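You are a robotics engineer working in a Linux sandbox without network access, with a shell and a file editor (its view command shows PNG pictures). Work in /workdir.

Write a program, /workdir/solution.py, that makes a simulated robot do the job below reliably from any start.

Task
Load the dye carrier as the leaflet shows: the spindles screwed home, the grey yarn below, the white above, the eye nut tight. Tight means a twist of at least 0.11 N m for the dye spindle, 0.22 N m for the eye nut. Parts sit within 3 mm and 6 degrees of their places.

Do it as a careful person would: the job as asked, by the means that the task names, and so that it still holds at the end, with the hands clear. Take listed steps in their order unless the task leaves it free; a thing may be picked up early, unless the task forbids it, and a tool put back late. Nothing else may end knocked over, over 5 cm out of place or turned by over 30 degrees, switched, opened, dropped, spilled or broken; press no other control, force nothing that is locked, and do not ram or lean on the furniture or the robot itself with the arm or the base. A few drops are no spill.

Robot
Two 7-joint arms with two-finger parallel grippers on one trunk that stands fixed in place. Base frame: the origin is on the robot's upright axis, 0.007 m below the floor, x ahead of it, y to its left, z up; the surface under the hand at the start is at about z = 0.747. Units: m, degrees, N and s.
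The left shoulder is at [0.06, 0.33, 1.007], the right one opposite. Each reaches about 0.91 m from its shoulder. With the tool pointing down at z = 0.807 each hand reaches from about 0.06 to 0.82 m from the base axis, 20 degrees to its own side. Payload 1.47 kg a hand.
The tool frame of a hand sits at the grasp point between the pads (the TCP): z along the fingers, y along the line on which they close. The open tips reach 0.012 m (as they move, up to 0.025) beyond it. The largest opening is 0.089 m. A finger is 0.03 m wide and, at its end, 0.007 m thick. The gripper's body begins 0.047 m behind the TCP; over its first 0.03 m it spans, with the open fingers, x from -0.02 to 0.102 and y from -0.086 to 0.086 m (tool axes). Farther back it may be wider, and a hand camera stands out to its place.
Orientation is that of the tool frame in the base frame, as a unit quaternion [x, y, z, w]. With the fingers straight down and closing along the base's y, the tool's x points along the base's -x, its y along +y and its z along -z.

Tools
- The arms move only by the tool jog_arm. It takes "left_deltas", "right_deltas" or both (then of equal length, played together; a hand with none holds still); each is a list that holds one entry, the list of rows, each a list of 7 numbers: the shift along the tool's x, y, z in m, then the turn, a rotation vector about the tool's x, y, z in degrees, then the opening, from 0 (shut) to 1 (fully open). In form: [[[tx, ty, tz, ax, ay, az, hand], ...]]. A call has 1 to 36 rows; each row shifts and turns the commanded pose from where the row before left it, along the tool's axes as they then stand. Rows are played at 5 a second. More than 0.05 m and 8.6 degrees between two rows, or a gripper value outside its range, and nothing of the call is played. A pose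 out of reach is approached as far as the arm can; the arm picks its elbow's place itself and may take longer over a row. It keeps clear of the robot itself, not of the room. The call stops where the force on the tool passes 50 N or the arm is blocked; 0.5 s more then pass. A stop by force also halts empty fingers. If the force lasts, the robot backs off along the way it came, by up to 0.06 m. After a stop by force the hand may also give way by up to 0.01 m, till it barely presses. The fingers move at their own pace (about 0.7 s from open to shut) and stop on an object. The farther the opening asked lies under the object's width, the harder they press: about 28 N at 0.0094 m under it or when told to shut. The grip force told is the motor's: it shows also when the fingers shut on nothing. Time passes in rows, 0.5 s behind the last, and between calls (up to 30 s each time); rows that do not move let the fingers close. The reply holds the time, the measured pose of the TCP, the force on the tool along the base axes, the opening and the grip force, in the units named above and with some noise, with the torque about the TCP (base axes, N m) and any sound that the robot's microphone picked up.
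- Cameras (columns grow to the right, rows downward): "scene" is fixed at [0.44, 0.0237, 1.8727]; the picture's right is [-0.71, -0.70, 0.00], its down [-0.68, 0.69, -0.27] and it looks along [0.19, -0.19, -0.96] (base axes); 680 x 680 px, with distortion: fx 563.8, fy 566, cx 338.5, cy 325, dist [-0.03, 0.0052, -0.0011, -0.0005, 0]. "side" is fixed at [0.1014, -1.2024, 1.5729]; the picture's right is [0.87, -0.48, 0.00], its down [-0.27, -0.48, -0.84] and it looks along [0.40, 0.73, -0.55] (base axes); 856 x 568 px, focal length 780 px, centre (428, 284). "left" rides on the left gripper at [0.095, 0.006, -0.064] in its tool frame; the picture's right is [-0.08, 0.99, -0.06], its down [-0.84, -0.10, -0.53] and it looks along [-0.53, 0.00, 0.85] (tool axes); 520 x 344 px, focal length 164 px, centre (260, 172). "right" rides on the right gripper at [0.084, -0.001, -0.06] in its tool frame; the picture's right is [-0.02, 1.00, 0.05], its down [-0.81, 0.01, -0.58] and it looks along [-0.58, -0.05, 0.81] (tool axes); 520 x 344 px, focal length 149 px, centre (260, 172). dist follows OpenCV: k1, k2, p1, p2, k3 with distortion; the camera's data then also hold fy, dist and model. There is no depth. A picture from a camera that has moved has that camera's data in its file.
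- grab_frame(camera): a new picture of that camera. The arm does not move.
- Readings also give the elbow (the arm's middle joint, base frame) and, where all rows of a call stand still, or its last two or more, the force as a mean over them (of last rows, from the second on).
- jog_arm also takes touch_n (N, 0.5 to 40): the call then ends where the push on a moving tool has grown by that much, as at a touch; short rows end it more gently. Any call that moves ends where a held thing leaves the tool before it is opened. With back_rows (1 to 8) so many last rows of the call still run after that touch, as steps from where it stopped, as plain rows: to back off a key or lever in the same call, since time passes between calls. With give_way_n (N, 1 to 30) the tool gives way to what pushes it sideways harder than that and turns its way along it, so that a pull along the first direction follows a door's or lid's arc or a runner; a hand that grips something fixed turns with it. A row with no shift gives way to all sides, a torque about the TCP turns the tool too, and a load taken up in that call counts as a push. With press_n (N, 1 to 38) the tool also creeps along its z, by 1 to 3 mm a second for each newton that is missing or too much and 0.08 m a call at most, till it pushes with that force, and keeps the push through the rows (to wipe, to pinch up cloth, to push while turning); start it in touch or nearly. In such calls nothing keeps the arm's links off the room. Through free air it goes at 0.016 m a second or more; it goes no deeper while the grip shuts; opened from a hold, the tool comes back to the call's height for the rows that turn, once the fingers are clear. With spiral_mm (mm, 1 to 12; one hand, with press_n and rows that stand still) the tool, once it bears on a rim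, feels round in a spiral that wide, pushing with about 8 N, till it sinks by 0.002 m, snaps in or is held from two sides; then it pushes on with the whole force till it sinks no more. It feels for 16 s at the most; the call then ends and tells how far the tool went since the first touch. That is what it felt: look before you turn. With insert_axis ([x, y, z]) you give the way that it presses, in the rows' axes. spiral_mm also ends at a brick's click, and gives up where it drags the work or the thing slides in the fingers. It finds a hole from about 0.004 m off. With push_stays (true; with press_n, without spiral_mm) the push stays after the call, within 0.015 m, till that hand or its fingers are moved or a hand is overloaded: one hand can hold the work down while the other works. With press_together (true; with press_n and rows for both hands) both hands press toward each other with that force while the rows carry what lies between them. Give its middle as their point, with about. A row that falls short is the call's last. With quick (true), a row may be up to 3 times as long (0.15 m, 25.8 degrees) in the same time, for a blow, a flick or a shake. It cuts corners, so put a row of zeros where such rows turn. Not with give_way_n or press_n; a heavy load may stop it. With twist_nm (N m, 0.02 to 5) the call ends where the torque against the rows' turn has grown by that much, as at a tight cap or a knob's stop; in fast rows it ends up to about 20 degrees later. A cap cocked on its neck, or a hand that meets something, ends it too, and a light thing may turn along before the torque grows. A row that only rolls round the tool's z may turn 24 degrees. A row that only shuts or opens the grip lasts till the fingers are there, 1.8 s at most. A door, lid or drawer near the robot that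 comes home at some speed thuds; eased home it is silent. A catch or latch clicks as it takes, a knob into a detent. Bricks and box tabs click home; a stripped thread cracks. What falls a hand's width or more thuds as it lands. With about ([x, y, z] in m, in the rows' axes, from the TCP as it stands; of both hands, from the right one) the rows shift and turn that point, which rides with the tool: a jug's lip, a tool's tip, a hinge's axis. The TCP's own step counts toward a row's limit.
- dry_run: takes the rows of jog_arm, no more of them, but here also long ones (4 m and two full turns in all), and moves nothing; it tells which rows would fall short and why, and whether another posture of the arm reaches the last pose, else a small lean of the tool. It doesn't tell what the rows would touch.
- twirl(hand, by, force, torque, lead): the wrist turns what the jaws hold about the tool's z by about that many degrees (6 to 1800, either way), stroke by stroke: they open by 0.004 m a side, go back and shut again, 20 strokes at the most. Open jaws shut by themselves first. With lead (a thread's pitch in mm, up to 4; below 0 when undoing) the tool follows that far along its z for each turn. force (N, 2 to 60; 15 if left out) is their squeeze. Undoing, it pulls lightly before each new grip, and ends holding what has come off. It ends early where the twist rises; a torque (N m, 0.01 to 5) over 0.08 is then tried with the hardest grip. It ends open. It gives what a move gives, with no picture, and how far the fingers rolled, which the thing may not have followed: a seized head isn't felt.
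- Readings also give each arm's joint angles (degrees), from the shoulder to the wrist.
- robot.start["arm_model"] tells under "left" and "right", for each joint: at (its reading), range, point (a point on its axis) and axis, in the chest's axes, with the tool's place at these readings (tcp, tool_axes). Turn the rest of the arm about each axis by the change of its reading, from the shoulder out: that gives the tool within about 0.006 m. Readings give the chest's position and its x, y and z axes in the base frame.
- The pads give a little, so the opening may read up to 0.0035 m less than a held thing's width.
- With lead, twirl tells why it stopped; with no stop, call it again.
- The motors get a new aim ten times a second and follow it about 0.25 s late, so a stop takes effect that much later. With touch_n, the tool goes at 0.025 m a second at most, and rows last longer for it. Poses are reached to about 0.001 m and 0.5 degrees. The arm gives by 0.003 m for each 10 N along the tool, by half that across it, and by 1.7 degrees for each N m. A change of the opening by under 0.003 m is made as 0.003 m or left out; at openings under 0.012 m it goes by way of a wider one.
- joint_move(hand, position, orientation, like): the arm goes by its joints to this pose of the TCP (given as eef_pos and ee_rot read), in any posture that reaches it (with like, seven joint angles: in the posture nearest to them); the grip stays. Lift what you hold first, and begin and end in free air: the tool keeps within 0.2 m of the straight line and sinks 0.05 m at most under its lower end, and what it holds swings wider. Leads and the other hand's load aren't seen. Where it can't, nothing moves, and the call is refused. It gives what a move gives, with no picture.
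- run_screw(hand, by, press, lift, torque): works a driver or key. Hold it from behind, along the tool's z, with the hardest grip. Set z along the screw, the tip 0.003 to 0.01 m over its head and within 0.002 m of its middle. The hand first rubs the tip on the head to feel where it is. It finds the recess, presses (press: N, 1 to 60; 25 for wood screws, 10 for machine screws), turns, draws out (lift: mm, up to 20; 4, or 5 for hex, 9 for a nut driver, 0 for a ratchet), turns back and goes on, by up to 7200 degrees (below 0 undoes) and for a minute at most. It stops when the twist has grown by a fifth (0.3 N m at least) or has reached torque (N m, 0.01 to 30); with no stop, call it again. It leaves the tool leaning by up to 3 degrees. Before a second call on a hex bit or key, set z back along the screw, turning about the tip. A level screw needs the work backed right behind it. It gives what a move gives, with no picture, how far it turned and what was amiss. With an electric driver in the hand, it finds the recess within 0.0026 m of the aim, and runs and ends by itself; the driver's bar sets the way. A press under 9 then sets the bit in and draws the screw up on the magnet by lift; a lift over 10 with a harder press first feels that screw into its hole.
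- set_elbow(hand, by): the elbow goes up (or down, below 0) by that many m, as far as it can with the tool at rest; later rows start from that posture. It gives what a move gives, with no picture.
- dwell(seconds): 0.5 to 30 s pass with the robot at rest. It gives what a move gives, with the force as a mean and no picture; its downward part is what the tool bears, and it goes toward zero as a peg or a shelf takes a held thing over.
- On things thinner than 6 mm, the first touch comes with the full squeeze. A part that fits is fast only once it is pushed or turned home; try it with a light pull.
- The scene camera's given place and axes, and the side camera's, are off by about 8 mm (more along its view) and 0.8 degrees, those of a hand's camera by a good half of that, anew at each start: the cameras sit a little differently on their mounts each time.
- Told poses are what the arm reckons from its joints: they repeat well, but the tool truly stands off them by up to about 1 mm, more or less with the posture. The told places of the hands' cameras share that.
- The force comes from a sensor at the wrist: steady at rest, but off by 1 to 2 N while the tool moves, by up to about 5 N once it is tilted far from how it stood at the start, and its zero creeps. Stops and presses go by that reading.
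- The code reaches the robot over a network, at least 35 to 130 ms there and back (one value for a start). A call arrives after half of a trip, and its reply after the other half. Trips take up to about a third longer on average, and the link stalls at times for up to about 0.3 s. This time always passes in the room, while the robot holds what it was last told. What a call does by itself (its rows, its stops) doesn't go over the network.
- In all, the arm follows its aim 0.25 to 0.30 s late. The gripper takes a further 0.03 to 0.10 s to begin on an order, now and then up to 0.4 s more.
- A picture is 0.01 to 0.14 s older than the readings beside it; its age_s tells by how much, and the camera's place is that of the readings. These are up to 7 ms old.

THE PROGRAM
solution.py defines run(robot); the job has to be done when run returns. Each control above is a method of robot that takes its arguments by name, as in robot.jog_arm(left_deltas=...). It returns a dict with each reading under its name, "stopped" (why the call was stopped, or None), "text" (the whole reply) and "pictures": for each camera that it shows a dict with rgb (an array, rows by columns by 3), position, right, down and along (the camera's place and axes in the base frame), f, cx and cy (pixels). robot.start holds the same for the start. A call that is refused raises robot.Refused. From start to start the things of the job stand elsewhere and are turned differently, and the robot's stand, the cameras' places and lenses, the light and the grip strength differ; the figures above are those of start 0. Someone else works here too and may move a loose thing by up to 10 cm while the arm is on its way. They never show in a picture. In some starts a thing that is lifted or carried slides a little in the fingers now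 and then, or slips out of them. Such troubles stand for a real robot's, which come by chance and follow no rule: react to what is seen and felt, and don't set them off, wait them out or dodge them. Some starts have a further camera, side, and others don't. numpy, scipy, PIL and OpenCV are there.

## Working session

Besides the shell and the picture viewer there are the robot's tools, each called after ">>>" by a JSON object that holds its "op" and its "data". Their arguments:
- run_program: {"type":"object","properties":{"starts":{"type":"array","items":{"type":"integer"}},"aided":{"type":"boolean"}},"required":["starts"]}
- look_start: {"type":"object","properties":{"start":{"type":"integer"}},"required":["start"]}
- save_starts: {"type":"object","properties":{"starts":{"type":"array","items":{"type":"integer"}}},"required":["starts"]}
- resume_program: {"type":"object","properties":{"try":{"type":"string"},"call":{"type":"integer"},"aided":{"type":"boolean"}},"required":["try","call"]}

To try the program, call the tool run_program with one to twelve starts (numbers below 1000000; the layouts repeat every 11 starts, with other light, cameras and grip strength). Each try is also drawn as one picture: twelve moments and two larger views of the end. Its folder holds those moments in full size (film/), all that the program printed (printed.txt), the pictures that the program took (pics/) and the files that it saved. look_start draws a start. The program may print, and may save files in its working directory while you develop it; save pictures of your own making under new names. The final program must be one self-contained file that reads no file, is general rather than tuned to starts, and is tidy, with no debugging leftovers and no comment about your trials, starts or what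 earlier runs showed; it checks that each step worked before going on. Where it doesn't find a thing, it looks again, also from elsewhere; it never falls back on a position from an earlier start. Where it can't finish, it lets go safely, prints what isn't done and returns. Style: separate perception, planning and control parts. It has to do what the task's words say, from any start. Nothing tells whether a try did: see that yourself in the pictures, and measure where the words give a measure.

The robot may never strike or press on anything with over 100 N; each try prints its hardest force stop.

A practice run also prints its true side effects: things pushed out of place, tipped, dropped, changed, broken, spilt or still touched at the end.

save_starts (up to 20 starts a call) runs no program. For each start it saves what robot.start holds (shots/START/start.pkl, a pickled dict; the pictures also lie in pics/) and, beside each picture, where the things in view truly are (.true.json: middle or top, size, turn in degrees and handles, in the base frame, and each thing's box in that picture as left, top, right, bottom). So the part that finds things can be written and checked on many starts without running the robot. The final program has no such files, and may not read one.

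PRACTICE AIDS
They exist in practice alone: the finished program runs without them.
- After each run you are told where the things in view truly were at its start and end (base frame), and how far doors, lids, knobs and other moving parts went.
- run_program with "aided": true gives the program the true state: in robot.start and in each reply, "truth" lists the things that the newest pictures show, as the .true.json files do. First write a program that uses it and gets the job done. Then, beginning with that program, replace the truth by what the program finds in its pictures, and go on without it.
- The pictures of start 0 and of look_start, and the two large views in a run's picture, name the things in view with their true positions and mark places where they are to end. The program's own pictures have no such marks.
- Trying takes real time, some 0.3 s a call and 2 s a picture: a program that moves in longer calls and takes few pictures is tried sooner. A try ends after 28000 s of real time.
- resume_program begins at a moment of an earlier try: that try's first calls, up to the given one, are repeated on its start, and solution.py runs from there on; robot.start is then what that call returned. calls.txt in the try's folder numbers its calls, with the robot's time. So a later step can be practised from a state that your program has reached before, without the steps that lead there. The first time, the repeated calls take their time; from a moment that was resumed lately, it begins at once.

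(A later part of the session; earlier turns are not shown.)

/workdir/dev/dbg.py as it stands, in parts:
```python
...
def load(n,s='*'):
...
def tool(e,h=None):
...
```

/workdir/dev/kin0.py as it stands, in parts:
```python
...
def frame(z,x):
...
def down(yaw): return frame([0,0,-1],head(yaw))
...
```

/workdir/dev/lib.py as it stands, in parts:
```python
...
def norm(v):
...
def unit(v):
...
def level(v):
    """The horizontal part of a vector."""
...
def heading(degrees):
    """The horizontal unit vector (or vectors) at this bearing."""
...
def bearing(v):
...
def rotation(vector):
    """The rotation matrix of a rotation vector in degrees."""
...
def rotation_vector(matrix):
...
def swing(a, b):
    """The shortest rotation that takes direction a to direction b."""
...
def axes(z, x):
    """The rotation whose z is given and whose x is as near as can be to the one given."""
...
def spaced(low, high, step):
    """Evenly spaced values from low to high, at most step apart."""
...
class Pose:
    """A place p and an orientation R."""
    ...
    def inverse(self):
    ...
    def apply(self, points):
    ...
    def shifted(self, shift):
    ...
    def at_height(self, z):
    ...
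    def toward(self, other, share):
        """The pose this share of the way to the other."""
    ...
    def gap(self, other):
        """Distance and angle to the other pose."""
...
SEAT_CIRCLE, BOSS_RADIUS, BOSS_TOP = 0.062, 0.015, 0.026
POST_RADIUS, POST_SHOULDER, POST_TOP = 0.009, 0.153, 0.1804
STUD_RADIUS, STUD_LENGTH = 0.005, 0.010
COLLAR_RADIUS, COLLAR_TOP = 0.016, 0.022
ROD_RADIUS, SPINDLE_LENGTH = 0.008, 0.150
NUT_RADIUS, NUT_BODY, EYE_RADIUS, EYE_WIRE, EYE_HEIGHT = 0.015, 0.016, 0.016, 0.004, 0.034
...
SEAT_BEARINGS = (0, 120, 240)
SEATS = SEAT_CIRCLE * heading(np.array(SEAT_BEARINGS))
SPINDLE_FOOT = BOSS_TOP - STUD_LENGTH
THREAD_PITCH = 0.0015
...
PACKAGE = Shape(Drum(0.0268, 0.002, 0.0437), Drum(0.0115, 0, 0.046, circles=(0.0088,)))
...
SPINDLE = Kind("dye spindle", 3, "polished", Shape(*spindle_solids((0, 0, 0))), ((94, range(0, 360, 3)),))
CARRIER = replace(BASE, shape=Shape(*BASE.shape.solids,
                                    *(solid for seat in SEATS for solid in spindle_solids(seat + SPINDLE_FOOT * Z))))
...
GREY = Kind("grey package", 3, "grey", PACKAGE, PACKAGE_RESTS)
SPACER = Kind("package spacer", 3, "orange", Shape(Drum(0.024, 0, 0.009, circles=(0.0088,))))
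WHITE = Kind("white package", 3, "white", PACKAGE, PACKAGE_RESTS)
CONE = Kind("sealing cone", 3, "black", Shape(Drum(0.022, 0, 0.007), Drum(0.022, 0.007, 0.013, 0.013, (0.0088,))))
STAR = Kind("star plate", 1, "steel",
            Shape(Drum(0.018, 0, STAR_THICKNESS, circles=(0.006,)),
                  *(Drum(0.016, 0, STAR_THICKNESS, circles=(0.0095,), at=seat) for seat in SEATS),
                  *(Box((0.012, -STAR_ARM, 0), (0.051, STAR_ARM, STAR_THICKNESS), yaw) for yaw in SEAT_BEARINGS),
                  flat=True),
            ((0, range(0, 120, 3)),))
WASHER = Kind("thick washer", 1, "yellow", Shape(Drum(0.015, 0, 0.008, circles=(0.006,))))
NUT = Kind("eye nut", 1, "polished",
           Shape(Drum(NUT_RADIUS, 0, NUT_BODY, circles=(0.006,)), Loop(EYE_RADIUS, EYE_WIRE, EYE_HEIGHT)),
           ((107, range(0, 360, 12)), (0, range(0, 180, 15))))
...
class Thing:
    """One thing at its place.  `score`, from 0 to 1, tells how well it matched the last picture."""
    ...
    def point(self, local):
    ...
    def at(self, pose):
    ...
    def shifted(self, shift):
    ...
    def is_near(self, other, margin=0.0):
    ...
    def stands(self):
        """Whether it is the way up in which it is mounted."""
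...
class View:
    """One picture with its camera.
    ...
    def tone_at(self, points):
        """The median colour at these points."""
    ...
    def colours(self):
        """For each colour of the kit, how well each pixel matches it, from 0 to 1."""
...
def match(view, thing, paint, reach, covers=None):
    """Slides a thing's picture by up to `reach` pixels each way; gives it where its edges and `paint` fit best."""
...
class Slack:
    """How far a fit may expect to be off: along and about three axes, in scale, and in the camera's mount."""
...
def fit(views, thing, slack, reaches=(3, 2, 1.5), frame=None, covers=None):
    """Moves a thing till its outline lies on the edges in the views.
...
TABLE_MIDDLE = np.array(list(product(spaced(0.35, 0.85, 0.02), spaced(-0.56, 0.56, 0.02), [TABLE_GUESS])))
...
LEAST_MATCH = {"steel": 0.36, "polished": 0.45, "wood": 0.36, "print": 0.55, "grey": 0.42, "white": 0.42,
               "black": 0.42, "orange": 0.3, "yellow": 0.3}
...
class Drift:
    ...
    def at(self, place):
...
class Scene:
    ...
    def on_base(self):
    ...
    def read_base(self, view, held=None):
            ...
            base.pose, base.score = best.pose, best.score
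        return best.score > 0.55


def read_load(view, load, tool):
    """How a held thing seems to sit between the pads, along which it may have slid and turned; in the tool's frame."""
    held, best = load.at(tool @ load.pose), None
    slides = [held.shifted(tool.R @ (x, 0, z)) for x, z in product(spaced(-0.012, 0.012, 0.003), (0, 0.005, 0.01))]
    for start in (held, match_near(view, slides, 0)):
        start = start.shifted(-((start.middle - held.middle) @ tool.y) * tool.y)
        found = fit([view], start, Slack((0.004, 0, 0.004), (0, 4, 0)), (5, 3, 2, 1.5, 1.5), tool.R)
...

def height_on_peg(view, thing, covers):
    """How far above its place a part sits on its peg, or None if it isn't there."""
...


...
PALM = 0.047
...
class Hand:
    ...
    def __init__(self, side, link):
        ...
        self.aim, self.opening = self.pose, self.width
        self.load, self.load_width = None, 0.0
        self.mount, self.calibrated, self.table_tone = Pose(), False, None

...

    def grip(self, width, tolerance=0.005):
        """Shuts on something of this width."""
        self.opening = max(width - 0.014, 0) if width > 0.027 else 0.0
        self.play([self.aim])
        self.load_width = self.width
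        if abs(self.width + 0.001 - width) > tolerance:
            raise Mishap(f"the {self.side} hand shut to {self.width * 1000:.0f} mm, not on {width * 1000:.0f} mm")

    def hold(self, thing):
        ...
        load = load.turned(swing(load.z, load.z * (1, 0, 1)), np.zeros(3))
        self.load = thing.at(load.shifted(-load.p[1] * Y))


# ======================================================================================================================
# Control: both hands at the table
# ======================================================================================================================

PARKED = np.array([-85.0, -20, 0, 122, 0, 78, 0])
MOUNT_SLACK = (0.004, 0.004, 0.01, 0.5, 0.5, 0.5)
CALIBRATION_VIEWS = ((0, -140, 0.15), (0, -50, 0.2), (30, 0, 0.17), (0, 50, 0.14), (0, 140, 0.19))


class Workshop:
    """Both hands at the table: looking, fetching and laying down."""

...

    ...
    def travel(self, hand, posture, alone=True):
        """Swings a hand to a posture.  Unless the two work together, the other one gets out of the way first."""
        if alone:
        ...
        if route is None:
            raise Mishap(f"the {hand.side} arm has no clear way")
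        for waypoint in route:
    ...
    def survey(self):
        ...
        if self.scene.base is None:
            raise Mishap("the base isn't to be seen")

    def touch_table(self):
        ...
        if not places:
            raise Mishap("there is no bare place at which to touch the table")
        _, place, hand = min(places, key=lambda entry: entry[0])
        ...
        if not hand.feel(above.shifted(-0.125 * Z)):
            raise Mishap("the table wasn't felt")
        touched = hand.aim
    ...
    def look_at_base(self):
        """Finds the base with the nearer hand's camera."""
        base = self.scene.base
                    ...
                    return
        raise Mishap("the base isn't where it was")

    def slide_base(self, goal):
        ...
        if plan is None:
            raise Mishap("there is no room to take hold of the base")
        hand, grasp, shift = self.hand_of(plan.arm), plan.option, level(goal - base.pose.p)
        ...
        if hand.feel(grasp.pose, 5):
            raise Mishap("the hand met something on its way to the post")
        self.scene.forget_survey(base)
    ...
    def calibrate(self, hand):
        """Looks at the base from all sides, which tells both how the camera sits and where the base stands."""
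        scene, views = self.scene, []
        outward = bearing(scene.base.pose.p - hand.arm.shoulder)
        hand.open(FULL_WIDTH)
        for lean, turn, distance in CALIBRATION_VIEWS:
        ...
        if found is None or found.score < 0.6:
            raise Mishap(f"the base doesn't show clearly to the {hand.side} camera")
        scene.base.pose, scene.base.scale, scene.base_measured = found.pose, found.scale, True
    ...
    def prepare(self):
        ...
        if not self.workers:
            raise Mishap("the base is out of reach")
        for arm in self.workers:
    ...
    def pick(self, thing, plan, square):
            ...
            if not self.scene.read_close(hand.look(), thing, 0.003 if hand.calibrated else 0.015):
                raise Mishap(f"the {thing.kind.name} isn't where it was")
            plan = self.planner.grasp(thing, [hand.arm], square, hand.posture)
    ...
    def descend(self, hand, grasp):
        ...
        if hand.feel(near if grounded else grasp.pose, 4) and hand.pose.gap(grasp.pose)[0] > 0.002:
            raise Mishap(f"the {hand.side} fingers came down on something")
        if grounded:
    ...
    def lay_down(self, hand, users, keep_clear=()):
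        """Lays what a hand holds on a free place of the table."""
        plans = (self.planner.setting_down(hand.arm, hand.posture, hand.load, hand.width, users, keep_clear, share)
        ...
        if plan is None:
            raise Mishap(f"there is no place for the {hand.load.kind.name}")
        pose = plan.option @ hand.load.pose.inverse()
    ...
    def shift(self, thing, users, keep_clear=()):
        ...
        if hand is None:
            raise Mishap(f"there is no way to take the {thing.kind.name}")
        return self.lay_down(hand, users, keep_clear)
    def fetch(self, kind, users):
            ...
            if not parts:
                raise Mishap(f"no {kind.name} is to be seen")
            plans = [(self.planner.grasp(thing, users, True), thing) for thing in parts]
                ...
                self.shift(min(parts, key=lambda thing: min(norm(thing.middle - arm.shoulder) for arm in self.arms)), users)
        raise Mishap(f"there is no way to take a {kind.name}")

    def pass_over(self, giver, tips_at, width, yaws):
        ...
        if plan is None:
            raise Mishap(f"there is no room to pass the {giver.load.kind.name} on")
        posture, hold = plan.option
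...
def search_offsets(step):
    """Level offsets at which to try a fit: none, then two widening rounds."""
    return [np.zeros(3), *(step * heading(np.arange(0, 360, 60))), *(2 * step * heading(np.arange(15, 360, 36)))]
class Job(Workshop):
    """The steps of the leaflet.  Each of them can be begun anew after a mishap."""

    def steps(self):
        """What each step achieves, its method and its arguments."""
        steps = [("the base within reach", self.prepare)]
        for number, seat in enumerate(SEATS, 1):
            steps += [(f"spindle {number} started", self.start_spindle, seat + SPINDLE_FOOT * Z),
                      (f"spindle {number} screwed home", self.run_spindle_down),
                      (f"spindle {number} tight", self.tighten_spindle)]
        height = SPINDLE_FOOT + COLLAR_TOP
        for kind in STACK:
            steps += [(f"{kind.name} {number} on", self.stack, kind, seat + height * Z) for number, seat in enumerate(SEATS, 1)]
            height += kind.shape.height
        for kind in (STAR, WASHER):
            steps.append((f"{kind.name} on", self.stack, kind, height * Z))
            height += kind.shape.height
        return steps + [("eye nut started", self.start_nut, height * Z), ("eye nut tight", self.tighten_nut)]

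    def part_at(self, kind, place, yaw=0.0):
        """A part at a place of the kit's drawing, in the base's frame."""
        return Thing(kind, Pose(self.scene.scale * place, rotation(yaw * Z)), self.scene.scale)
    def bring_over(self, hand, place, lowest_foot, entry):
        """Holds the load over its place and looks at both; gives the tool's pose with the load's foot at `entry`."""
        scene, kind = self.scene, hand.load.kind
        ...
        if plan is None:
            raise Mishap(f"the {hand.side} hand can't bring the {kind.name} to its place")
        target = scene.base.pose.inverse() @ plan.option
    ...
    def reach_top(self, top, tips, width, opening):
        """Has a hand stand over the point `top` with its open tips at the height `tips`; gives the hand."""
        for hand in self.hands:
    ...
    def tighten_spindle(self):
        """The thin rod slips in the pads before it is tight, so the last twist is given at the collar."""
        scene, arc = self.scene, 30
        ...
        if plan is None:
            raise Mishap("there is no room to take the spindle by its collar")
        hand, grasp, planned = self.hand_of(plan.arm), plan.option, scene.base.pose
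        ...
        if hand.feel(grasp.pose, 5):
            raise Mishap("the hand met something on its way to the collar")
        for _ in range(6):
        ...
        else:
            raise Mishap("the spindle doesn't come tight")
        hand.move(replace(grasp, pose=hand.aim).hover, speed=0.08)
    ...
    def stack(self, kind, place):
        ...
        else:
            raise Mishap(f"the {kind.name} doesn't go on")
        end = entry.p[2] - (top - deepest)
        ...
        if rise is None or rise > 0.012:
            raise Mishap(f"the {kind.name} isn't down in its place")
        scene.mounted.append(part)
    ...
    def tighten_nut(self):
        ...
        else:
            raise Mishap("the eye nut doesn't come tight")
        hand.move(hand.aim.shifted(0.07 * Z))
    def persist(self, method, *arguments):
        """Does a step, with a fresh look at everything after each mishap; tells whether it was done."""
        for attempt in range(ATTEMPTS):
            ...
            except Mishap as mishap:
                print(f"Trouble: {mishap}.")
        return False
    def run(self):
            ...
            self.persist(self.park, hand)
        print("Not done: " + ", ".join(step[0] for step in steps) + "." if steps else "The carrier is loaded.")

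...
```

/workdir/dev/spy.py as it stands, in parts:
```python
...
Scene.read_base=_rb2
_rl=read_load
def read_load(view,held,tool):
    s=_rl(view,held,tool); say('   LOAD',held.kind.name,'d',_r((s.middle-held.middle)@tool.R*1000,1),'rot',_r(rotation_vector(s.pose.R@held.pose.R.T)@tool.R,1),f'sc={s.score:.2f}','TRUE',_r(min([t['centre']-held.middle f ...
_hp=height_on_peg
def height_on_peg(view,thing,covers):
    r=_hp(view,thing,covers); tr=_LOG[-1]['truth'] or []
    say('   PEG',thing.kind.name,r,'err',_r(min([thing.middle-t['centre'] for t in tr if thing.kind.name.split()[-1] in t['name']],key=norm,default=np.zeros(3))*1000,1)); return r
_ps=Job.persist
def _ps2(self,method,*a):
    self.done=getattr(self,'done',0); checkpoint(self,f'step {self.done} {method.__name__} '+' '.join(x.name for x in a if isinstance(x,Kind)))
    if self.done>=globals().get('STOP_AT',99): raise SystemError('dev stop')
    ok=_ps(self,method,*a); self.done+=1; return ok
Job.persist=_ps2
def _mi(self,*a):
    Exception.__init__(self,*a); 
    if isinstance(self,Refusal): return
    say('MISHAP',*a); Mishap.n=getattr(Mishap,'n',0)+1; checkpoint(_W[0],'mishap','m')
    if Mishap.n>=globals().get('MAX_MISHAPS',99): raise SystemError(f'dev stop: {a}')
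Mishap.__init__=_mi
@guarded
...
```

```bash
cd /workdir && ./t 25 1 | awk '$1>=36&&$1<=41' | cut -c1-170; ./t 25 2 | awk '$1>=23&&$1<=28' | cut -c1-170; for s in 3 5 6 9; do grep "wrench" runs/025_start$s/trace.txt | awk '/grip/{printf "\n"} {printf "%s ",$15}' | cut -c1-130; done; echo; ./t 25 1 | awk '$1>=236&&$1<=241' | cut -c1-170
```

```text
36 76.0 r prepare/slide_base/feel 0.675 0.0772 0.8377 F 0.5 0.0 0.2 T -0.01 0.04 0.06 w 0.0519 q7 -134.7 
37 77.3 r prepare/slide_base/grip 0.6775 0.0754 0.8386 F 3.9 -0.9 0.0 T -0.07 0.31 0.09 w 0.0168 q7 -134.8 
38 80.4 r prepare/slide_base/move 0.6078 0.1098 0.8372 F 10.2 -9.2 1.9 T -0.12 0.28 0.13 w 0.0164 q7 -148.9 
39 81.8 r recover/let_go/open 0.6063 0.1106 0.8375 F 0.6 0.0 0.0 T 0.01 0.04 0.06 w 0.028 q7 -148.7 
40 83.3 r recover/let_go 0.5775 0.085 0.8816 F 2.2 -1.6 -0.9 T 0.0 0.06 -0.02 w 0.0288 q7 -145.1 
41 85.8 r swing/swing/joint_move 0.6272 -0.4439 1.0358 F 0.2 0.0 0.0 T 0.0 0.03 0.0 w 0.0284 q7 -72.6 
23 55.7 r prepare/slide_base/feel 0.6667 -0.0614 0.8322 F 1.5 -1.6 0.9 T -0.04 0.16 0.31 w 0.0521 q7 -137.8 
24 56.9 r prepare/slide_base/grip 0.6668 -0.0614 0.8325 F 1.2 -1.5 0.6 T -0.07 -0.02 0.11 w 0.0173 q7 -137.9 
25 60.7 r prepare/slide_base/move 0.5663 -0.0138 0.831 F 10.7 -11.2 0.6 T -0.05 -0.04 0.13 w 0.0173 q7 -152.6 
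26 62.2 r recover/let_go/open 0.5653 -0.013 0.8311 F 1.6 -1.9 0.6 T 0.02 0.16 0.33 w 0.0288 q7 -152.6 
27 63.6 r recover/let_go 0.5398 -0.0395 0.877 F 3.7 -2.6 -0.5 T -0.02 0.19 0.24 w 0.0293 q7 -145.6 
28 65.9 r swing/swing/joint_move 0.5463 -0.4576 0.997 F 0.9 -0.9 0.7 T 0.0 0.18 0.17 w 0.0288 q7 -73.1 

0.08 0.11 0.09 0.11 0.1 0.04 0.06 0.15 0.19 0.2 0.21 0.2 0.18 0.05 0.01 0.04 
0.04 0.19 0.19 0.24 0.19 0.21 0.21 
-0.14 -0.06 -0.09 -0.03 0.0 0.01 0.04 0.04 0.06 -0.01 0.07 0.06 
0.07 0.18 0.21 0.17 0.23 0.25 0.23 0.26 -0.02 0.23 0.36 -0.02 

0.05 0.16 0.13 0.19 0.19 0.23 0.23 0.22 0.25 0.23 0.23 0.24 0.25 
-0.04 0.16 0.14 0.19 0.21 0.15 0.2 0.17 0.23 0.24 0.24 0.37 0.36 
0.12 0.24 0.17 0.13 0.09 0.06 0.24 0.22 0.27 0.29 0.24 0.25 0.38 0.01 
-0.03 0.18 0.21 0.16 0.23 0.24 0.2 0.26 0.3 0.27 0.32 0.37 0.26 0.38 0.27 0.43 0.32 0.47 0.34 

-0.08 0.03 0.02 0.03 0.08 0.08 0.13 0.14 0.16 0.19 -0.01 
-0.04 0.1 0.08 0.08 0.13 0.15 0.14 0.19 0.15 0.16 0.11 0.37 0.33 
-0.08 -0.03 -0.01 0.1 0.07 0.06 0.14 -0.01 

-0.07 0.11 0.18 0.18 
0.0 0.04 0.05 0.13 0.17 0.23 -0.01 
0.08 0.22 0.23 0.23 0.2 0.19 0.26 0.22 0.28 0.25 

236 463.4 r run_spindle_down/move 0.4144 0.1602 0.9512 F -0.1 0.3 -1.0 T -0.06 -0.02 -0.01 w 0.0272 q7 -150.1 
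237 469.0 r tighten_spindle/open 0.4144 0.1601 0.9515 F -0.3 0.1 -0.4 T -0.03 -0.04 -0.01 w 0.048 q7 -150.0 
238 470.6 r travel/swing/joint_move 0.3068 0.3273 0.9928 F 0.2 0.1 0.0 T 0.0 0.01 0.01 w 0.048 q7 -157.7 
239 474.4 r travel/swing/joint_move 0.0104 0.2358 0.8474 F 0.0 0.2 0.0 T -0.02 -0.01 -0.01 w 0.048 q7 -75.2 
240 476.6 r swing/swing/feel 0.031 0.237 0.8467 F -0.1 0.2 -0.3 T -0.01 -0.02 -0.02 w 0.048 q7 -74.9  right hand out of reach, approached as far as the arm can: row 5 (ro
241 477.6 r swing/swing/feel 0.0307 0.237 0.8467 F -0.2 0.2 -0.5 T 0.0 -0.05 -0.03 w 0.048 q7 -74.9  right hand out of reach, approached as far as the arm can: row 1 (row
```

```bash
cd /workdir && cat > src/80_job.py <<'P'
# ======================================================================================================================
# Control: both hands at the table
# ======================================================================================================================

PARKED = np.array([-85.0, -20, 0, 122, 0, 78, 0])
MOUNT_SLACK = (0.004, 0.004, 0.01, 0.5, 0.5, 0.5)
CALIBRATION_VIEWS = ((0, -140, 0.15), (0, -50, 0.2), (30, 0, 0.17), (0, 50, 0.14), (0, 140, 0.19))


class Workshop:
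    """Both hands at the table: looking, fetching and laying down."""

    def __init__(self, robot):
        self.link = Link(robot)
        self.hands = [Hand(side, self.link) for side in ("left", "right")]
        self.arms = [hand.arm for hand in self.hands]
        self.scene = Scene()
        self.planner = Planner(self.scene, self.arms)
        self.place_of_trouble = TABLE_MIDDLE.mean(0)

    def hand_of(self, arm):
        return self.hands[self.arms.index(arm)]

    def other(self, hand):
        return self.hands[1 - self.hands.index(hand)]

    # Getting about

    def travel(self, hand, posture, alone=True):
        """Swings a hand to a posture.  Unless the two work together, the other one gets out of the way first."""
        if posture is None:
            raise Mishap(f"the {hand.side} arm doesn't reach")
        if alone:
            self.park(self.other(hand))
        route = self.planner.route(hand.arm, hand.posture, posture, hand.width, hand.load, self.other(hand).bulk)
        if route is None:
            raise Mishap(f"the {hand.side} arm has no clear way")
        for waypoint in route:
            hand.swing(waypoint)

    def is_parked(self, hand):
        return hand.pose.gap(hand.arm.pose(PARKED))[0] < 0.03

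    def park(self, hand):
        if not self.is_parked(hand):
            self.travel(hand, PARKED, alone=False)

    def let_go(self, hand):
        """Frees a hand, wherever it is, and draws it back.  What it holds is laid down, unless that is stuck fast."""
        self.place_of_trouble, hand.aim = hand.pose.p, hand.pose
        if hand.load is not None:
            base, held = self.scene.base, hand.held
            rise = base.foot + base.height + 0.03 - held.foot if held.is_near(base) else 0.02
            if rise <= 0 or not hand.play(hand.line([hand.aim.shifted(rise * Z)], SLOW), touch_n=12):
                return self.lay_down(hand)
        hand.open(max(hand.opening, hand.width + 0.012))
        hand.play(hand.line([hand.aim.shifted(0.07 * unit(0.5 * Z - hand.aim.z))], SLOW), touch_n=12)
        self.park(hand)

    def withdraw(self):
        """Brings both hands, empty, out of the way."""
        for hand in sorted(self.hands, key=lambda hand: (hand.load is not None, -abs(hand.pose.p[1]))):
            if not self.is_parked(hand):
                self.let_go(hand)
                self.park(hand)

    # Looking and measuring

    def survey(self):
        for hand in sorted(self.hands, key=lambda hand: -abs(hand.pose.p[1])):
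            self.park(hand)
        view = View(self.link.picture("scene"))
        view.table_tone = view.tone_at(TABLE_MIDDLE)
        self.scene.read_overhead(view)
        if self.scene.base is None:
            raise Mishap("the base isn't to be seen")

    def look_from(self, hand, posture):
        hand.open(FULL_WIDTH)
        self.travel(hand, posture)
        return hand.look()

    def lacks(self, kind):
        return len(self.scene.parts(kind)) < len(self.scene.wanted([kind]))

    def find(self, kind):
        """The loose parts of a kind.  If one is lacking, it is sought from above, then with the hands' cameras."""
        if self.lacks(kind):
            self.survey()
        for arm, posture in self.planner.lookouts(self.place_of_trouble) if self.lacks(kind) else ():
            self.scene.seek(self.look_from(self.hand_of(arm), posture), kind)
            if not self.lacks(kind):
                break
        if not self.scene.parts(kind):
            raise Mishap(f"no {kind.name} is to be seen")
        return self.scene.parts(kind)

    def touch(self, hand, point, doubt):
        """The height of the surface at a point, which may be `doubt` off, as felt with the shut finger tips."""
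        tips = point + finger_tip(0) * Z
        above = tips + (doubt + 0.05) * Z
        if norm(level(hand.pose.p - point)) > 0.006:
            self.travel(hand, hand.arm.posture(Pose(above, axes(-Z, point - hand.arm.shoulder))))
        hand.open(0.0)
        pose = Pose(tips, axes(-Z, hand.aim.x))
        hand.move(pose.shifted(doubt * Z))
        if doubt > 0.02 and hand.feel(pose.shifted(-doubt * Z)):
            hand.move(hand.aim.shifted(0.003 * Z))
        if not hand.feel(hand.aim.shifted(-min(2 * doubt, 0.04) * Z), speed=CREEP):
            raise Mishap(f"the {hand.side} fingers felt nothing where something should be")
        height = hand.pose.p[2] - finger_tip(0)
        hand.move(pose.at_height(above[2]))
        return height

    def touch_table(self):
        places = [(cost + 4 * norm(place - (0.5, 0, place[2])), place, hand) for hand in self.hands
                  for cost, place in self.planner.free_places(0.045, [hand.arm])]
        if not places:
            raise Mishap("there is no bare place at which to touch the table")
        _, place, hand = min(places, key=lambda entry: entry[0])
        self.scene.set_table(self.touch(hand, place, 0.04))

    def look_at_base(self):
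        """Finds the base with the nearer hand's camera."""
        base = self.scene.base
        hand = min(self.hands, key=lambda hand: norm(base.pose.p - hand.arm.shoulder))
        outward = bearing(base.pose.p - hand.arm.shoulder)
        for lean, turn in product((15, 30), (0, 60, -60)):
            posture = self.planner.viewing(hand.arm, base.middle, lean, outward + turn, 0.18)
            if posture is not None and self.scene.read_close(self.look_from(hand, posture), base, 0.05):
                return
        raise Mishap("the base isn't where it was")

    def calibrate(self, hand):
        """Looks at the base from all sides, which tells both how the camera sits and where the base stands.

        The first hand to do so also feels how high the post is, and so how large the kit.
        """
        scene, base = self.scene, self.scene.base
        outward = bearing(base.pose.p - hand.arm.shoulder)
        postures = [self.planner.viewing(hand.arm, base.middle, lean, outward + turn, distance)
                    for lean, turn, distance in CALIBRATION_VIEWS]
        views = [self.look_from(hand, posture) for posture in postures if posture is not None]
        slack = Slack((0.01, 0.01, 0), (0, 0, 5), 0.02, MOUNT_SLACK)
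        found = scene.locate(views[0], base, 0.03, 0.05) if len(views) > 2 else None
        found = found and fit(views, found, slack, (9, 7, 5, 3, 2))
        if found is None or found.score < 0.6:
            raise Mishap(f"the base doesn't show clearly to the {hand.side} camera")
        base.pose = found.pose
        if not scene.base_measured:
            scale = (self.touch(hand, found.point(POST_TOP * Z), 0.012) - scene.table) / POST_TOP
            if abs(scale - found.scale) > 0.04:
                raise Mishap("the post isn't as high as it looks")
            scene.set_scale(scale)
        base.pose = fit(views, base, replace(slack, scale=0), (5, 3, 2, 1.5, 1.5)).pose
        hand.mount, hand.calibrated, scene.base_measured = views[0].mount, True, True

    # Making ready

    def prepare(self):
        self.touch_table()
        self.bring_base()

    def bring_base(self):
        """Slides the base to where the arms reach all of it, and measures it there."""
        for _ in range(6):
            self.look_at_base()
            way, blockers = self.planner.base_way()
            if norm(way[-1] - way[0]) < 0.025 and self.planner.workers:
                break
            strips = [(a, b, self.scene.base.radius + 0.02) for a, b in zip(way, way[1:])]
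            for thing in blockers:
                self.shift(thing, strips)
            self.slide_base(way[1], strips)
        if not self.planner.workers:
            raise Mishap("the base is out of reach")
        for hand in map(self.hand_of, self.planner.workers):
            if not hand.calibrated:
                self.calibrate(hand)

    def slide_base(self, goal, keep_clear):
        base = self.scene.base
        plan = self.make_room(lambda planner: planner.sliding(goal), base.pose.p, keep_clear)
        if plan is None:
            raise Mishap("there is no room to take hold of the base")
        hand, grasp = self.hand_of(plan.arm), plan.option
        hand.open(grasp.opening)
        self.travel(hand, plan.posture)
        if hand.feel(grasp.pose, 5):
            raise Mishap("the hand met something on its way to the post")
        self.scene.forget_survey(base)
        hand.grip(grasp.width)
        stopped = hand.play(hand.line([grasp.pose.shifted(level(goal - base.pose.p))], SLOW), touch_n=35)
        base.pose = base.pose.shifted(level(hand.pose.p - grasp.pose.p))
        if stopped:
            raise Mishap("the base doesn't slide")
        hand.open(grasp.opening)
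        hand.aim = hand.pose
        hand.move(replace(grasp, pose=hand.aim).hover, speed=0.08)

    def make_room(self, planning, point, keep_clear=(), staying=()):
        """What planning(planner) gives, once the loose parts that stand in its way have been moved off the point."""
        plan = planning(self.planner)
        blockers = self.planner.blockers(planning, point, staying) if plan is None else []
        for thing in blockers:
            self.shift(thing, [*keep_clear, (point, point, norm(thing.middle - point) + 0.05)], staying)
        return planning(self.planner) if blockers else plan

    # Taking and laying down

    def pick(self, thing, plan, square):
        """Looks at a thing from above, takes it and lifts it.  Gives the hand, or None if the look showed no way."""
        hand = self.hand_of(plan.arm)
        for _ in range(4):
            if not self.scene.read_close(self.look_from(hand, plan.posture), thing, 0.005 if hand.calibrated else 0.02):
                raise Mishap(f"the {thing.kind.name} isn't where it was")
            if square and hand.arm not in self.planner.takers(thing):
                return None
            plan = self.planner.grasp(thing, [hand.arm], square, hand.posture)
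            if plan is None:
                return None
            distance, angle = hand.pose.gap(plan.option.hover)
            if distance < 0.03 and angle < 25 and np.abs(plan.posture - hand.posture).max() < 40:
                break
        else:
            self.travel(hand, plan.posture)
        grasp = plan.option
        self.descend(hand, grasp)
        hand.grip(grasp.width)
        hand.hold(thing)
        self.scene.take(thing)
        if square and thing.stands:
            hand.note_load()
        hand.move(hand.aim.shifted(0.015 * Z), grasp.hover, speed=0.08)
        return hand

    def descend(self, hand, grasp):
        """Brings the open fingers down round a thing.  If they belong just over the table, they feel for it first."""
        hand.opening = grasp.opening
        hand.move(grasp.hover, grasp.pose.toward(grasp.hover, 0.7))
        near = grasp.pose.shifted(0.003 * Z)
        grounded = lowest(gripper_boxes(grasp.width), grasp.pose) < self.scene.table + 2 * FLOOR_GAP
        if hand.feel(near if grounded else grasp.pose, 4) and hand.pose.gap(grasp.pose)[0] > 0.002:
            raise Mishap(f"the {hand.side} fingers came down on something")
        if grounded:
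            swing_down = (finger_tip(grasp.width) - finger_tip(hand.width)) * -grasp.pose.z[2]
            if not hand.feel(grasp.pose.shifted(-(swing_down + 0.005) * Z), 3, CREEP):
                raise Mishap("the table wasn't felt")
            hand.move(grasp.pose.at_height(hand.pose.p[2] + swing_down + FLOOR_GAP))

    def lay_down(self, hand, keep_clear=()):
        """Lays what a hand holds on a free place of the table."""
        for _ in range(3):
            plans = (self.planner.setting_down(hand.arm, hand.posture, hand.load, hand.width, keep_clear, share)
                     for share in (1, 0.6, 0))
            plan = next(filter(None, plans), None)
            if plan is None:
                break
            pose, thing = plan.option @ hand.load.pose.inverse(), hand.load.at(plan.option)
            self.travel(hand, plan.posture)
            hand.move(pose.shifted(0.055 * Z))
            if not hand.feel(pose.shifted(0.003 * Z)):
                hand.feel(pose.shifted(-0.006 * Z), speed=CREEP)
            if hand.pose.p[2] < pose.p[2] + 0.012:
                self.scene.loose.append(thing)
                hand.open(hand.width + 0.012)
                hand.move(hand.aim.shifted(HOVER * unit(Z - 2 * pose.z)), speed=0.1)
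                return
            hand.move(pose.shifted(HOVER * Z))
            hand.load = read_load(hand.look(), hand.load, hand.pose)
            keep_clear = [*keep_clear, (thing.middle, thing.middle, thing.extent + 0.05)]
        raise Mishap(f"there is no place for the {hand.load.kind.name}")

    def shift(self, thing, keep_clear=(), staying=()):
        """Moves a thing, unless that has been done, to a free place where it can be taken squarely."""
        for _ in range(3):
            if thing not in self.scene.loose:
                return
            plan = self.make_room(lambda planner: planner.grasp(thing, self.arms, False),
                                  thing.middle, keep_clear, [*staying, thing])
            if plan is None:
                break
            hand = self.pick(thing, plan, False)
            if hand is not None:
                return self.lay_down(hand, keep_clear)
        raise Mishap(f"there is no way to take the {thing.kind.name}")

    def fetch(self, kind):
        """Has a worker hold a part of this kind upright and from above; gives the hand.

        A part that has come to lie on the base goes first.
        """
        planner, base = self.planner, self.scene.base
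        for _ in range(6):
            parts = self.find(kind)
            parts = [thing for thing in parts if norm(level(thing.middle - base.middle)) < base.radius + 0.01] or parts
            plans = [(planner.grasp(thing, planner.takers(thing), True), thing) for thing in parts]
            plans = [(plan.cost + self.is_parked(self.hand_of(plan.arm)), plan, thing) for plan, thing in plans if plan]
            if not plans:
                self.shift(next((thing for thing in parts if planner.grasp(thing, self.arms, False)), parts[0]))
                continue
            _, plan, thing = min(plans, key=lambda entry: entry[0])
            hand = self.pick(thing, plan, True)
            if hand is not None:
                return hand if thing.stands else self.pass_over(hand)
        raise Mishap(f"there is no way to take a {kind.name}")

    def pass_over(self, giver):
        """One hand turns its load upright, and the other takes it from above; gives that hand."""
        taker = self.other(giver)
        plan = self.planner.passing(giver.arm, giver.posture, giver.load, giver.width, taker.arm)
        if plan is None:
            raise Mishap(f"there is no room to pass the {giver.load.kind.name} on")
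        posture, hold = plan.option
        self.travel(giver, posture)
        giver.load = read_load(giver.look(), giver.load, giver.pose)
        taker.open(hold.opening)
        self.travel(taker, plan.posture, alone=False)
        giver.check_load()
        thing = giver.held
        pose = thing.pose @ hold.pose
        taker.move(pose.shifted(-0.045 * pose.z))
        if taker.feel(pose, 3):
            raise Mishap(f"the {taker.side} fingers came down on something")
        taker.grip(hold.width)
        giver.open(giver.width + 0.02)
        taker.hold(thing)
        giver.move(giver.aim.shifted(-0.06 * giver.aim.z))
        self.park(giver)
        taker.check_load()
        taker.note_load()
        return taker
P
cat > src/90_load.py <<'P'
# ======================================================================================================================
# Control: loading the carrier
# ======================================================================================================================

STACK = (GREY, SPACER, WHITE, CONE)
SPINDLE_TWIST, NUT_TWIST = 0.2, 0.34
ATTEMPTS = 6


def search_offsets(step):
    """Level offsets at which to try a fit: none, then two widening rounds."""
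    return [np.zeros(3), *(step * heading(np.arange(0, 360, 60))), *(2 * step * heading(np.arange(15, 360, 36)))]


class Job(Workshop):
    """The steps of the leaflet.  Each of them can be begun anew after a mishap."""

    def steps(self):
        """What each step achieves, its method and its arguments."""
        steps = [("the base within reach", self.prepare)]
        for number, seat in enumerate(SEATS, 1):
            steps += [(f"spindle {number} started", self.start_screw, SPINDLE, seat + SPINDLE_FOOT * Z, BOSS_TOP),
                      (f"spindle {number} screwed home", self.run_spindle_down),
                      (f"spindle {number} tight", self.tighten_spindle)]
        height = SPINDLE_FOOT + COLLAR_TOP
        for kind in STACK:
            steps += [(f"{kind.name} {number} on", self.stack, kind, seat + height * Z)
                      for number, seat in enumerate(SEATS, 1)]
            height += kind.shape.height
        for kind in (STAR, WASHER):
            steps.append((f"{kind.name} on", self.stack, kind, height * Z))
            height += kind.shape.height
        return steps + [("eye nut started", self.start_screw, NUT, height * Z, POST_TOP),
                        ("eye nut tight", self.tighten_nut)]

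    def part_at(self, kind, place, yaw=0.0):
        """A part at a place of the kit's drawing, in the base's frame."""
        return Thing(kind, Pose(self.scene.scale * place, rotation(yaw * Z)), self.scene.scale)

    def check_base(self, view, held=None):
        if not self.scene.read_base(view, held):
            raise Mishap("the base isn't where it was")

    def bring_over(self, hand, place, lowest_foot, entry):
        """Holds the load over its place and looks at both; gives the tool's pose with the load's foot at `entry`."""
        scene, kind = self.scene, hand.load.kind
        yaws = SEAT_BEARINGS if kind is STAR else range(0, 360, 10)
        targets = [(0, (scene.base.pose @ self.part_at(kind, place, yaw).pose).at_height(lowest_foot)) for yaw in yaws]
        if kind in (SPINDLE, NUT):
            targets = self.planner.wound_back(hand.arm, hand.load, targets)
        cloud, lift = self.planner.cloud(), entry - lowest_foot + 0.035
        cloud = cloud[(cloud[:, 2] > lowest_foot + 0.002) & (norm(level(cloud - scene.base.point(place))) > 0.012)]
        plan = self.planner.placing(hand.arm, hand.load, hand.width, targets, lift, hand.posture, cloud)
        if plan is None:
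            raise Mishap(f"the {hand.side} hand can't bring the {kind.name} to its place")
        target = scene.base.pose.inverse() @ plan.option
        self.travel(hand, plan.posture)
        view = hand.look()
        hand.follow_load(view)
        self.check_base(view, hand.held)
        return (scene.base.pose @ target).at_height(entry) @ hand.load.pose.inverse()

    # Threads

    def start_screw(self, kind, place, thread_top):
        """Sets a spindle or the nut on its thread and turns it till it holds against a light pull."""
        hand = self.fetch(kind)
        top = self.scene.base.point(thread_top * Z)[2]
        entry = self.bring_over(hand, place, top, top)
        for offset in search_offsets(0.0015)[:7]:
            hand.move(entry.shifted(offset + 0.015 * Z))
            hand.settle(entry.shifted(offset + 0.006 * Z))
            if not hand.feel(hand.aim.shifted(-0.018 * Z), 3, CREEP):
                raise Mishap(f"the {kind.name} didn't meet its thread")
            began, axis = hand.posture, hand.held.pose.p
            hand.turn(min(hand.arm.roll_room(began)[1] - 3, 300), axis, press_n=5, twist_nm=0.15)
            turned = hand.aim
            if hand.is_held_fast():
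                hand.load = None
                self.scene.mounted.append(self.part_at(kind, place))
                return
            hand.move(turned.at_height(entry.p[2] + 0.015))
            hand.roll(hand.arm.roll_sign * (began[6] - hand.posture[6]))
        raise Mishap(f"the thread of the {kind.name} didn't catch")

    def reach_top(self, top, tips, width, opening):
        """Has a hand stand over the point `top` with its open tips at the height `tips`; gives the hand."""
        for hand in self.hands:
            if norm(level(hand.pose.p - top)) < 0.008:
                hand.open(opening)
                hand.move(Pose(level(top) + hand.pose.p[2] * Z, axes(-Z, hand.aim.x)))
                return hand
        hand = self.hand_of(min(self.planner.workers, key=lambda arm: norm(top - arm.shoulder)))
        local = self.scene.base.pose.local(top)
        pose = Pose(level(top) + (tips + finger_tip(width)) * Z, axes(-Z, top - hand.arm.shoulder))
        self.check_base(self.look_from(hand, hand.arm.posture(pose.at_height(top[2] + 0.07))))
        pose = pose.shifted(level(self.scene.base.pose.apply(local) - top))
        hand.open(opening)
        hand.settle(pose.at_height(top[2] + 0.04))
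        if hand.feel(hand.aim.at_height(pose.p[2]), 4):
            raise Mishap(f"the {hand.side} fingers came down on something")
        return hand

    def check_height(self, hand, part):
        """Lifts the open hand off a screwed part and feels whether the part's top is where it belongs."""
        top = part.pose.p + part.height * Z
        hand.move(hand.aim.at_height(top[2] + 0.045))
        rise = self.touch(hand, top, 0.014) - top[2]
        if rise > 0.003:
            raise Mishap(f"the {part.kind.name} stands {rise * 1000:.0f} mm too high")

    def run_spindle_down(self):
        spindle = self.scene.on_base[-1]
        top, width = spindle.point(SPINDLE_LENGTH * Z), 2 * ROD_RADIUS * spindle.scale
        hand = self.reach_top(top, top[2] - 0.032, width, width + 0.012)
        left = 360 * STUD_LENGTH * spindle.scale / THREAD_PITCH
        while left > 0:
            hand.roll(hand.arm.roll_room(hand.posture)[0] + 3)
            began = hand.posture
            hand.grip(width)
            stopped = hand.roll(hand.arm.roll_room(began)[1] - 3, THREAD_PITCH, twist_nm=0.07)
            turned = abs(hand.posture[6] - began[6])
            left -= max(turned, 40)
            hand.open(width + 0.012)
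            if stopped and turned < 40:
                break
        self.check_height(hand, spindle)

    def tighten_spindle(self):
        """The thin rod slips in the pads before it is tight, so the last twist is given at the collar."""
        scene, spindle = self.scene, self.scene.on_base[-1]
        for arc in (30, 18):
            plan = self.make_room(lambda planner: planner.tightening(spindle, arc), spindle.pose.p)
            if plan is not None:
                break
        else:
            raise Mishap("there is no room to take the spindle by its collar")
        hand, grasp, planned = self.hand_of(plan.arm), plan.option, scene.base.pose
        hand.open(grasp.opening)
        self.travel(hand, plan.posture)
        self.check_base(hand.look())
        grasp, spindle = replace(grasp, pose=scene.base.pose @ planned.inverse() @ grasp.pose), scene.on_base[-1]
        hand.move(grasp.hover)
        if hand.feel(grasp.pose, 5) and hand.pose.gap(grasp.pose)[0] > 0.003:
            raise Mishap("the hand met something on its way to the collar")
        start = hand.aim
        for _ in range(6):
            tight = hand.wrench(spindle.pose.p, grasp.width, SPINDLE_TWIST, arc, 2)
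            hand.open(grasp.opening)
            hand.move(start)
            if tight:
                break
        else:
            raise Mishap("the spindle doesn't come tight")
        hand.move(grasp.hover, speed=0.08)
        if len(scene.mounted) == SPINDLE.count:
            scene.base.kind = CARRIER

    def take_eye(self, hand, width, opening):
        """Grips the nut's eye by its flat sides, whichever way it faces."""
        for _ in range(2):
            if hand.shuts_on(width):
                return
            hand.open(opening)
            hand.roll(60 if hand.arm.roll_room(hand.posture)[1] > 60 else -120)
        hand.grip(width)

    def tighten_nut(self):
        nut = self.scene.on_base[-1]
        width, opening = 2 * EYE_WIRE * nut.scale, 2 * nut.radius + 0.01
        tips = self.scene.base.point((POST_TOP + NUT_BODY) * Z)[2]
        hand = self.reach_top(nut.pose.p + (nut.height + 0.015) * Z, tips, width, opening)
        for _ in range(26):
            if hand.arm.roll_room(hand.posture)[0] < -180:
                hand.roll(-180)
            self.take_eye(hand, width, opening)
            stopped = hand.roll(min(180, hand.arm.roll_room(hand.posture)[1]), THREAD_PITCH, 12, twist_nm=0.1)
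            hand.open(opening)
            arc = min(30, hand.arm.roll_room(hand.posture)[1])
            tight = stopped and hand.wrench(nut.pose.p, width, NUT_TWIST, arc, 1)
            hand.open(opening)
            if tight:
                return self.check_height(hand, nut)
        raise Mishap("the eye nut doesn't come tight")

    # Rings

    def stack(self, kind, place):
        """Sees to it that a part sits on its spindle or on the post.  After a mishap it may be there already."""
        part = self.part_at(kind, place)
        rise = self.inspect(part) if self.lacks(kind) else None
        if rise is None:
            hand = self.fetch(kind)
            self.thread_on(hand, place)
            rise = self.scene.height_on_peg(hand.look(), part)
            if rise is None or rise > 0.003:
                rise = self.inspect(part)
        if rise is None or rise > 0.006:
            raise Mishap(f"the {kind.name} isn't down in its place")
        self.scene.mounted.append(part)

    def thread_on(self, hand, place):
        """Puts the held part over its peg, and lets go as low as the peg allows, which comes up against the palm."""
        base, kind = self.scene.base, hand.load.kind
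        seat = base.point(place)[2]
        top = base.point((SPINDLE_FOOT + SPINDLE_LENGTH if kind in STACK else POST_TOP) * Z)[2]
        deepest = max(seat, top - (hand.pose.p - hand.held.pose.p)[2] - PALM + 0.006)
        entry = self.bring_over(hand, place, deepest, top)
        for offset in search_offsets(0.0015 if kind in STACK else 0.001):
            hand.move(entry.shifted(offset + 0.012 * Z))
            hand.settle(entry.shifted(offset + 0.005 * Z))
            if not hand.feel(hand.aim.shifted(-0.013 * Z), 7 if kind.shape is PACKAGE else 3.5, CREEP):
                break
            hand.move(hand.aim.at_height(entry.p[2] + 0.007))
        else:
            raise Mishap(f"the {kind.name} doesn't go on")
        end = entry.p[2] - (top - deepest)
        if not hand.feel(Pose(hand.pose.p, hand.aim.R).at_height(end + 0.002), 5) and deepest == seat:
            hand.feel(hand.aim.at_height(end - 0.003), 3, CREEP)
        hand.open(hand.width + 0.012)
        hand.move(hand.aim.at_height(entry.p[2] + 0.04))

    def inspect(self, part):
        """How far above its place a part sits, as seen from the side, or None if it isn't there."""
        base = self.scene.base
        middle = base.pose.apply(part.middle)
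        workers = sorted(map(self.hand_of, self.planner.workers), key=self.is_parked)
        for turn, hand in product((0, 40, -40, 80, -80, 130, -130, 180), workers):
            yaw = bearing(middle - base.middle) + turn
            posture = self.planner.viewing(hand.arm, middle + 0.1 * heading(yaw), 0, yaw, 0.12)
            if posture is not None:
                view = self.look_from(hand, posture)
                self.check_base(view)
                return self.scene.height_on_peg(view, part)
        raise Mishap(f"there is no view of the place of the {part.kind.name}")

    # The whole

    def persist(self, method, *arguments):
        """Does a step, with a fresh look at everything after each mishap; tells whether it was done."""
        for attempt in range(ATTEMPTS):
            try:
                if attempt:
                    self.withdraw()
                if attempt or self.scene.base is None:
                    self.survey()
                if self.scene.base_measured and not self.planner.workers:
                    self.bring_base()
                method(*arguments)
                return True
            except Mishap as mishap:
                print(f"Trouble: {mishap}.")
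        return False

    def run(self):
        steps = self.steps()
        while steps and self.persist(*steps[0][1:]):
            steps.pop(0)
        self.persist(self.withdraw)
        print("Not done: " + ", ".join(step[0] for step in steps) + "." if steps else "The carrier is loaded.")


def run(robot):
    Job(robot).run()
P
python3 - <<'P'
import sys; sys.path.insert(0,'dev')
from sub import sub
sub('src/70_hand.py',
('''    def grip(self, width, tolerance=0.005):
        """Shuts on something of this width."""
        self.opening = max(width - 0.014, 0) if width > 0.027 else 0.0
        self.play([self.aim])
        self.load_width = self.width
        if abs(self.width + 0.001 - width) > tolerance:
''','''    def shuts_on(self, width):
        """Shuts the fingers hard; tells whether there is something of this width between them."""
        self.opening = width - 0.014 if width > 0.027 else 0.0
        self.play([self.aim])
        self.load_width = self.width
        return abs(self.width + 0.001 - width) < 0.005

    def grip(self, width):
        if not self.shuts_on(width):
'''),
('''        self.load = thing.at(load.shifted(-load.p[1] * Y))''','''        self.load = thing.at(load.shifted(-load.p[1] * Y))

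    def note_load(self):
        """Notes how the load looks now, so that even a small slide shows later."""
        self.load_look = read_load(self.look(), self.load, self.pose)

    def follow_load(self, view):
        """Moves the load by as much as it has slid in the fingers since it was noted."""
        before, seen = self.load_look, read_load(view, self.load_look, self.pose)
        if norm(seen.skin - before.skin).max() > 0.0015 and seen.score > 0.7 * before.score:
            self.load, self.load_look = self.load.at(seen.pose @ before.pose.inverse() @ self.load.pose), seen'''),
('self.load, self.load_width = None, 0.0','self.load, self.load_width, self.load_look = None, 0.0, None'))
s=open('src/40_survey.py').read(); s=s[:s.index('def height_on_peg')]; open('src/40_survey.py','w').write(s)
sub('src/40_survey.py',('''        return best.score > 0.55
''','''        return best.score > 0.55

    def height_on_peg(self, view, part):
        """How far above its place a part (in the base's frame) sits on its peg, or None if it isn't there."""
        part = part.at(self.base.pose @ part.pose)
        paint, covers, rises = view.colours[part.kind.colour], self.covers(part), spaced(-0.006, 0.05, 0.002)
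        scores = [match(view, part.shifted(rise * Z), paint, 1, covers).score for rise in rises]
        return rises[np.argmax(scores)] if max(scores) >= LEAST_MATCH[part.kind.colour] else None
'''))
s=open('dev/spy.py').read()
a=s.index('_rl=read_load'); b=s.index('_ps=Job.persist')
s=s[:a]+'''_rl=read_load
def _true(m,name=''): return min([t['centre']-m for t in _LOG[-1]['truth'] or [] if name.split()[-1] in t['name']],key=norm,default=np.zeros(3))
def read_load(view,load,tool):
    s=_rl(view,load,tool); h=[h for h in _W[0].hands if h.side==_LOG[-1]['cam']][0]
    say('   LOAD',load.kind.name,'d',_r((s.middle-load.middle)*1000,1),'rot',_r(rotation_vector(s.pose.R@load.pose.R.T)[1],1),f'sc={s.score:.2f}','TRUE',_r(_true(h.held.middle,load.kind.name)@tool.R*1000,1)); return s
_hp=Scene.height_on_peg
def _hp2(self,view,part):
    r=_hp(self,view,part); p=part.at(self.base.pose@part.pose)
    say('   PEG',part.kind.name,r and round(r,4),'sc',round(match(view,p.shifted((r or 0)*Z),view.colours[p.kind.colour],1,self.covers(p)).score,2),'true',_r(_true(p.middle,part.kind.name)*1000,1)); return r
Scene.height_on_peg=_hp2
_to=Workshop.touch
def _to2(self,hand,point,d):
    z=_to(self,hand,point,d); say('   TOUCH',_r(point),'rise',_r((z-point[2])*1000,1)); return z
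Workshop.touch=_to2
_ss=Scene.set_scale
def _ss2(self,k):
    say('   SCALE',_r(k),'true',_r([t['size'][2]/.1804 for t in _LOG[0]['truth'] or [] if 'base' in t['name']])); _ss(self,k)
Scene.set_scale=_ss2
'''+s[b:]
open('dev/spy.py','w').write(s)
P
./go 'MAX_MISHAPS=6'; awk 'length>120{print FILENAME": "FNR}' src/*.py; python3 -m pyflakes dev/lib.py 2>&1 | head
```

```text
src/60_plan.py: 396
src/70_hand.py: 168
python3.13: No module named pyflakes
```

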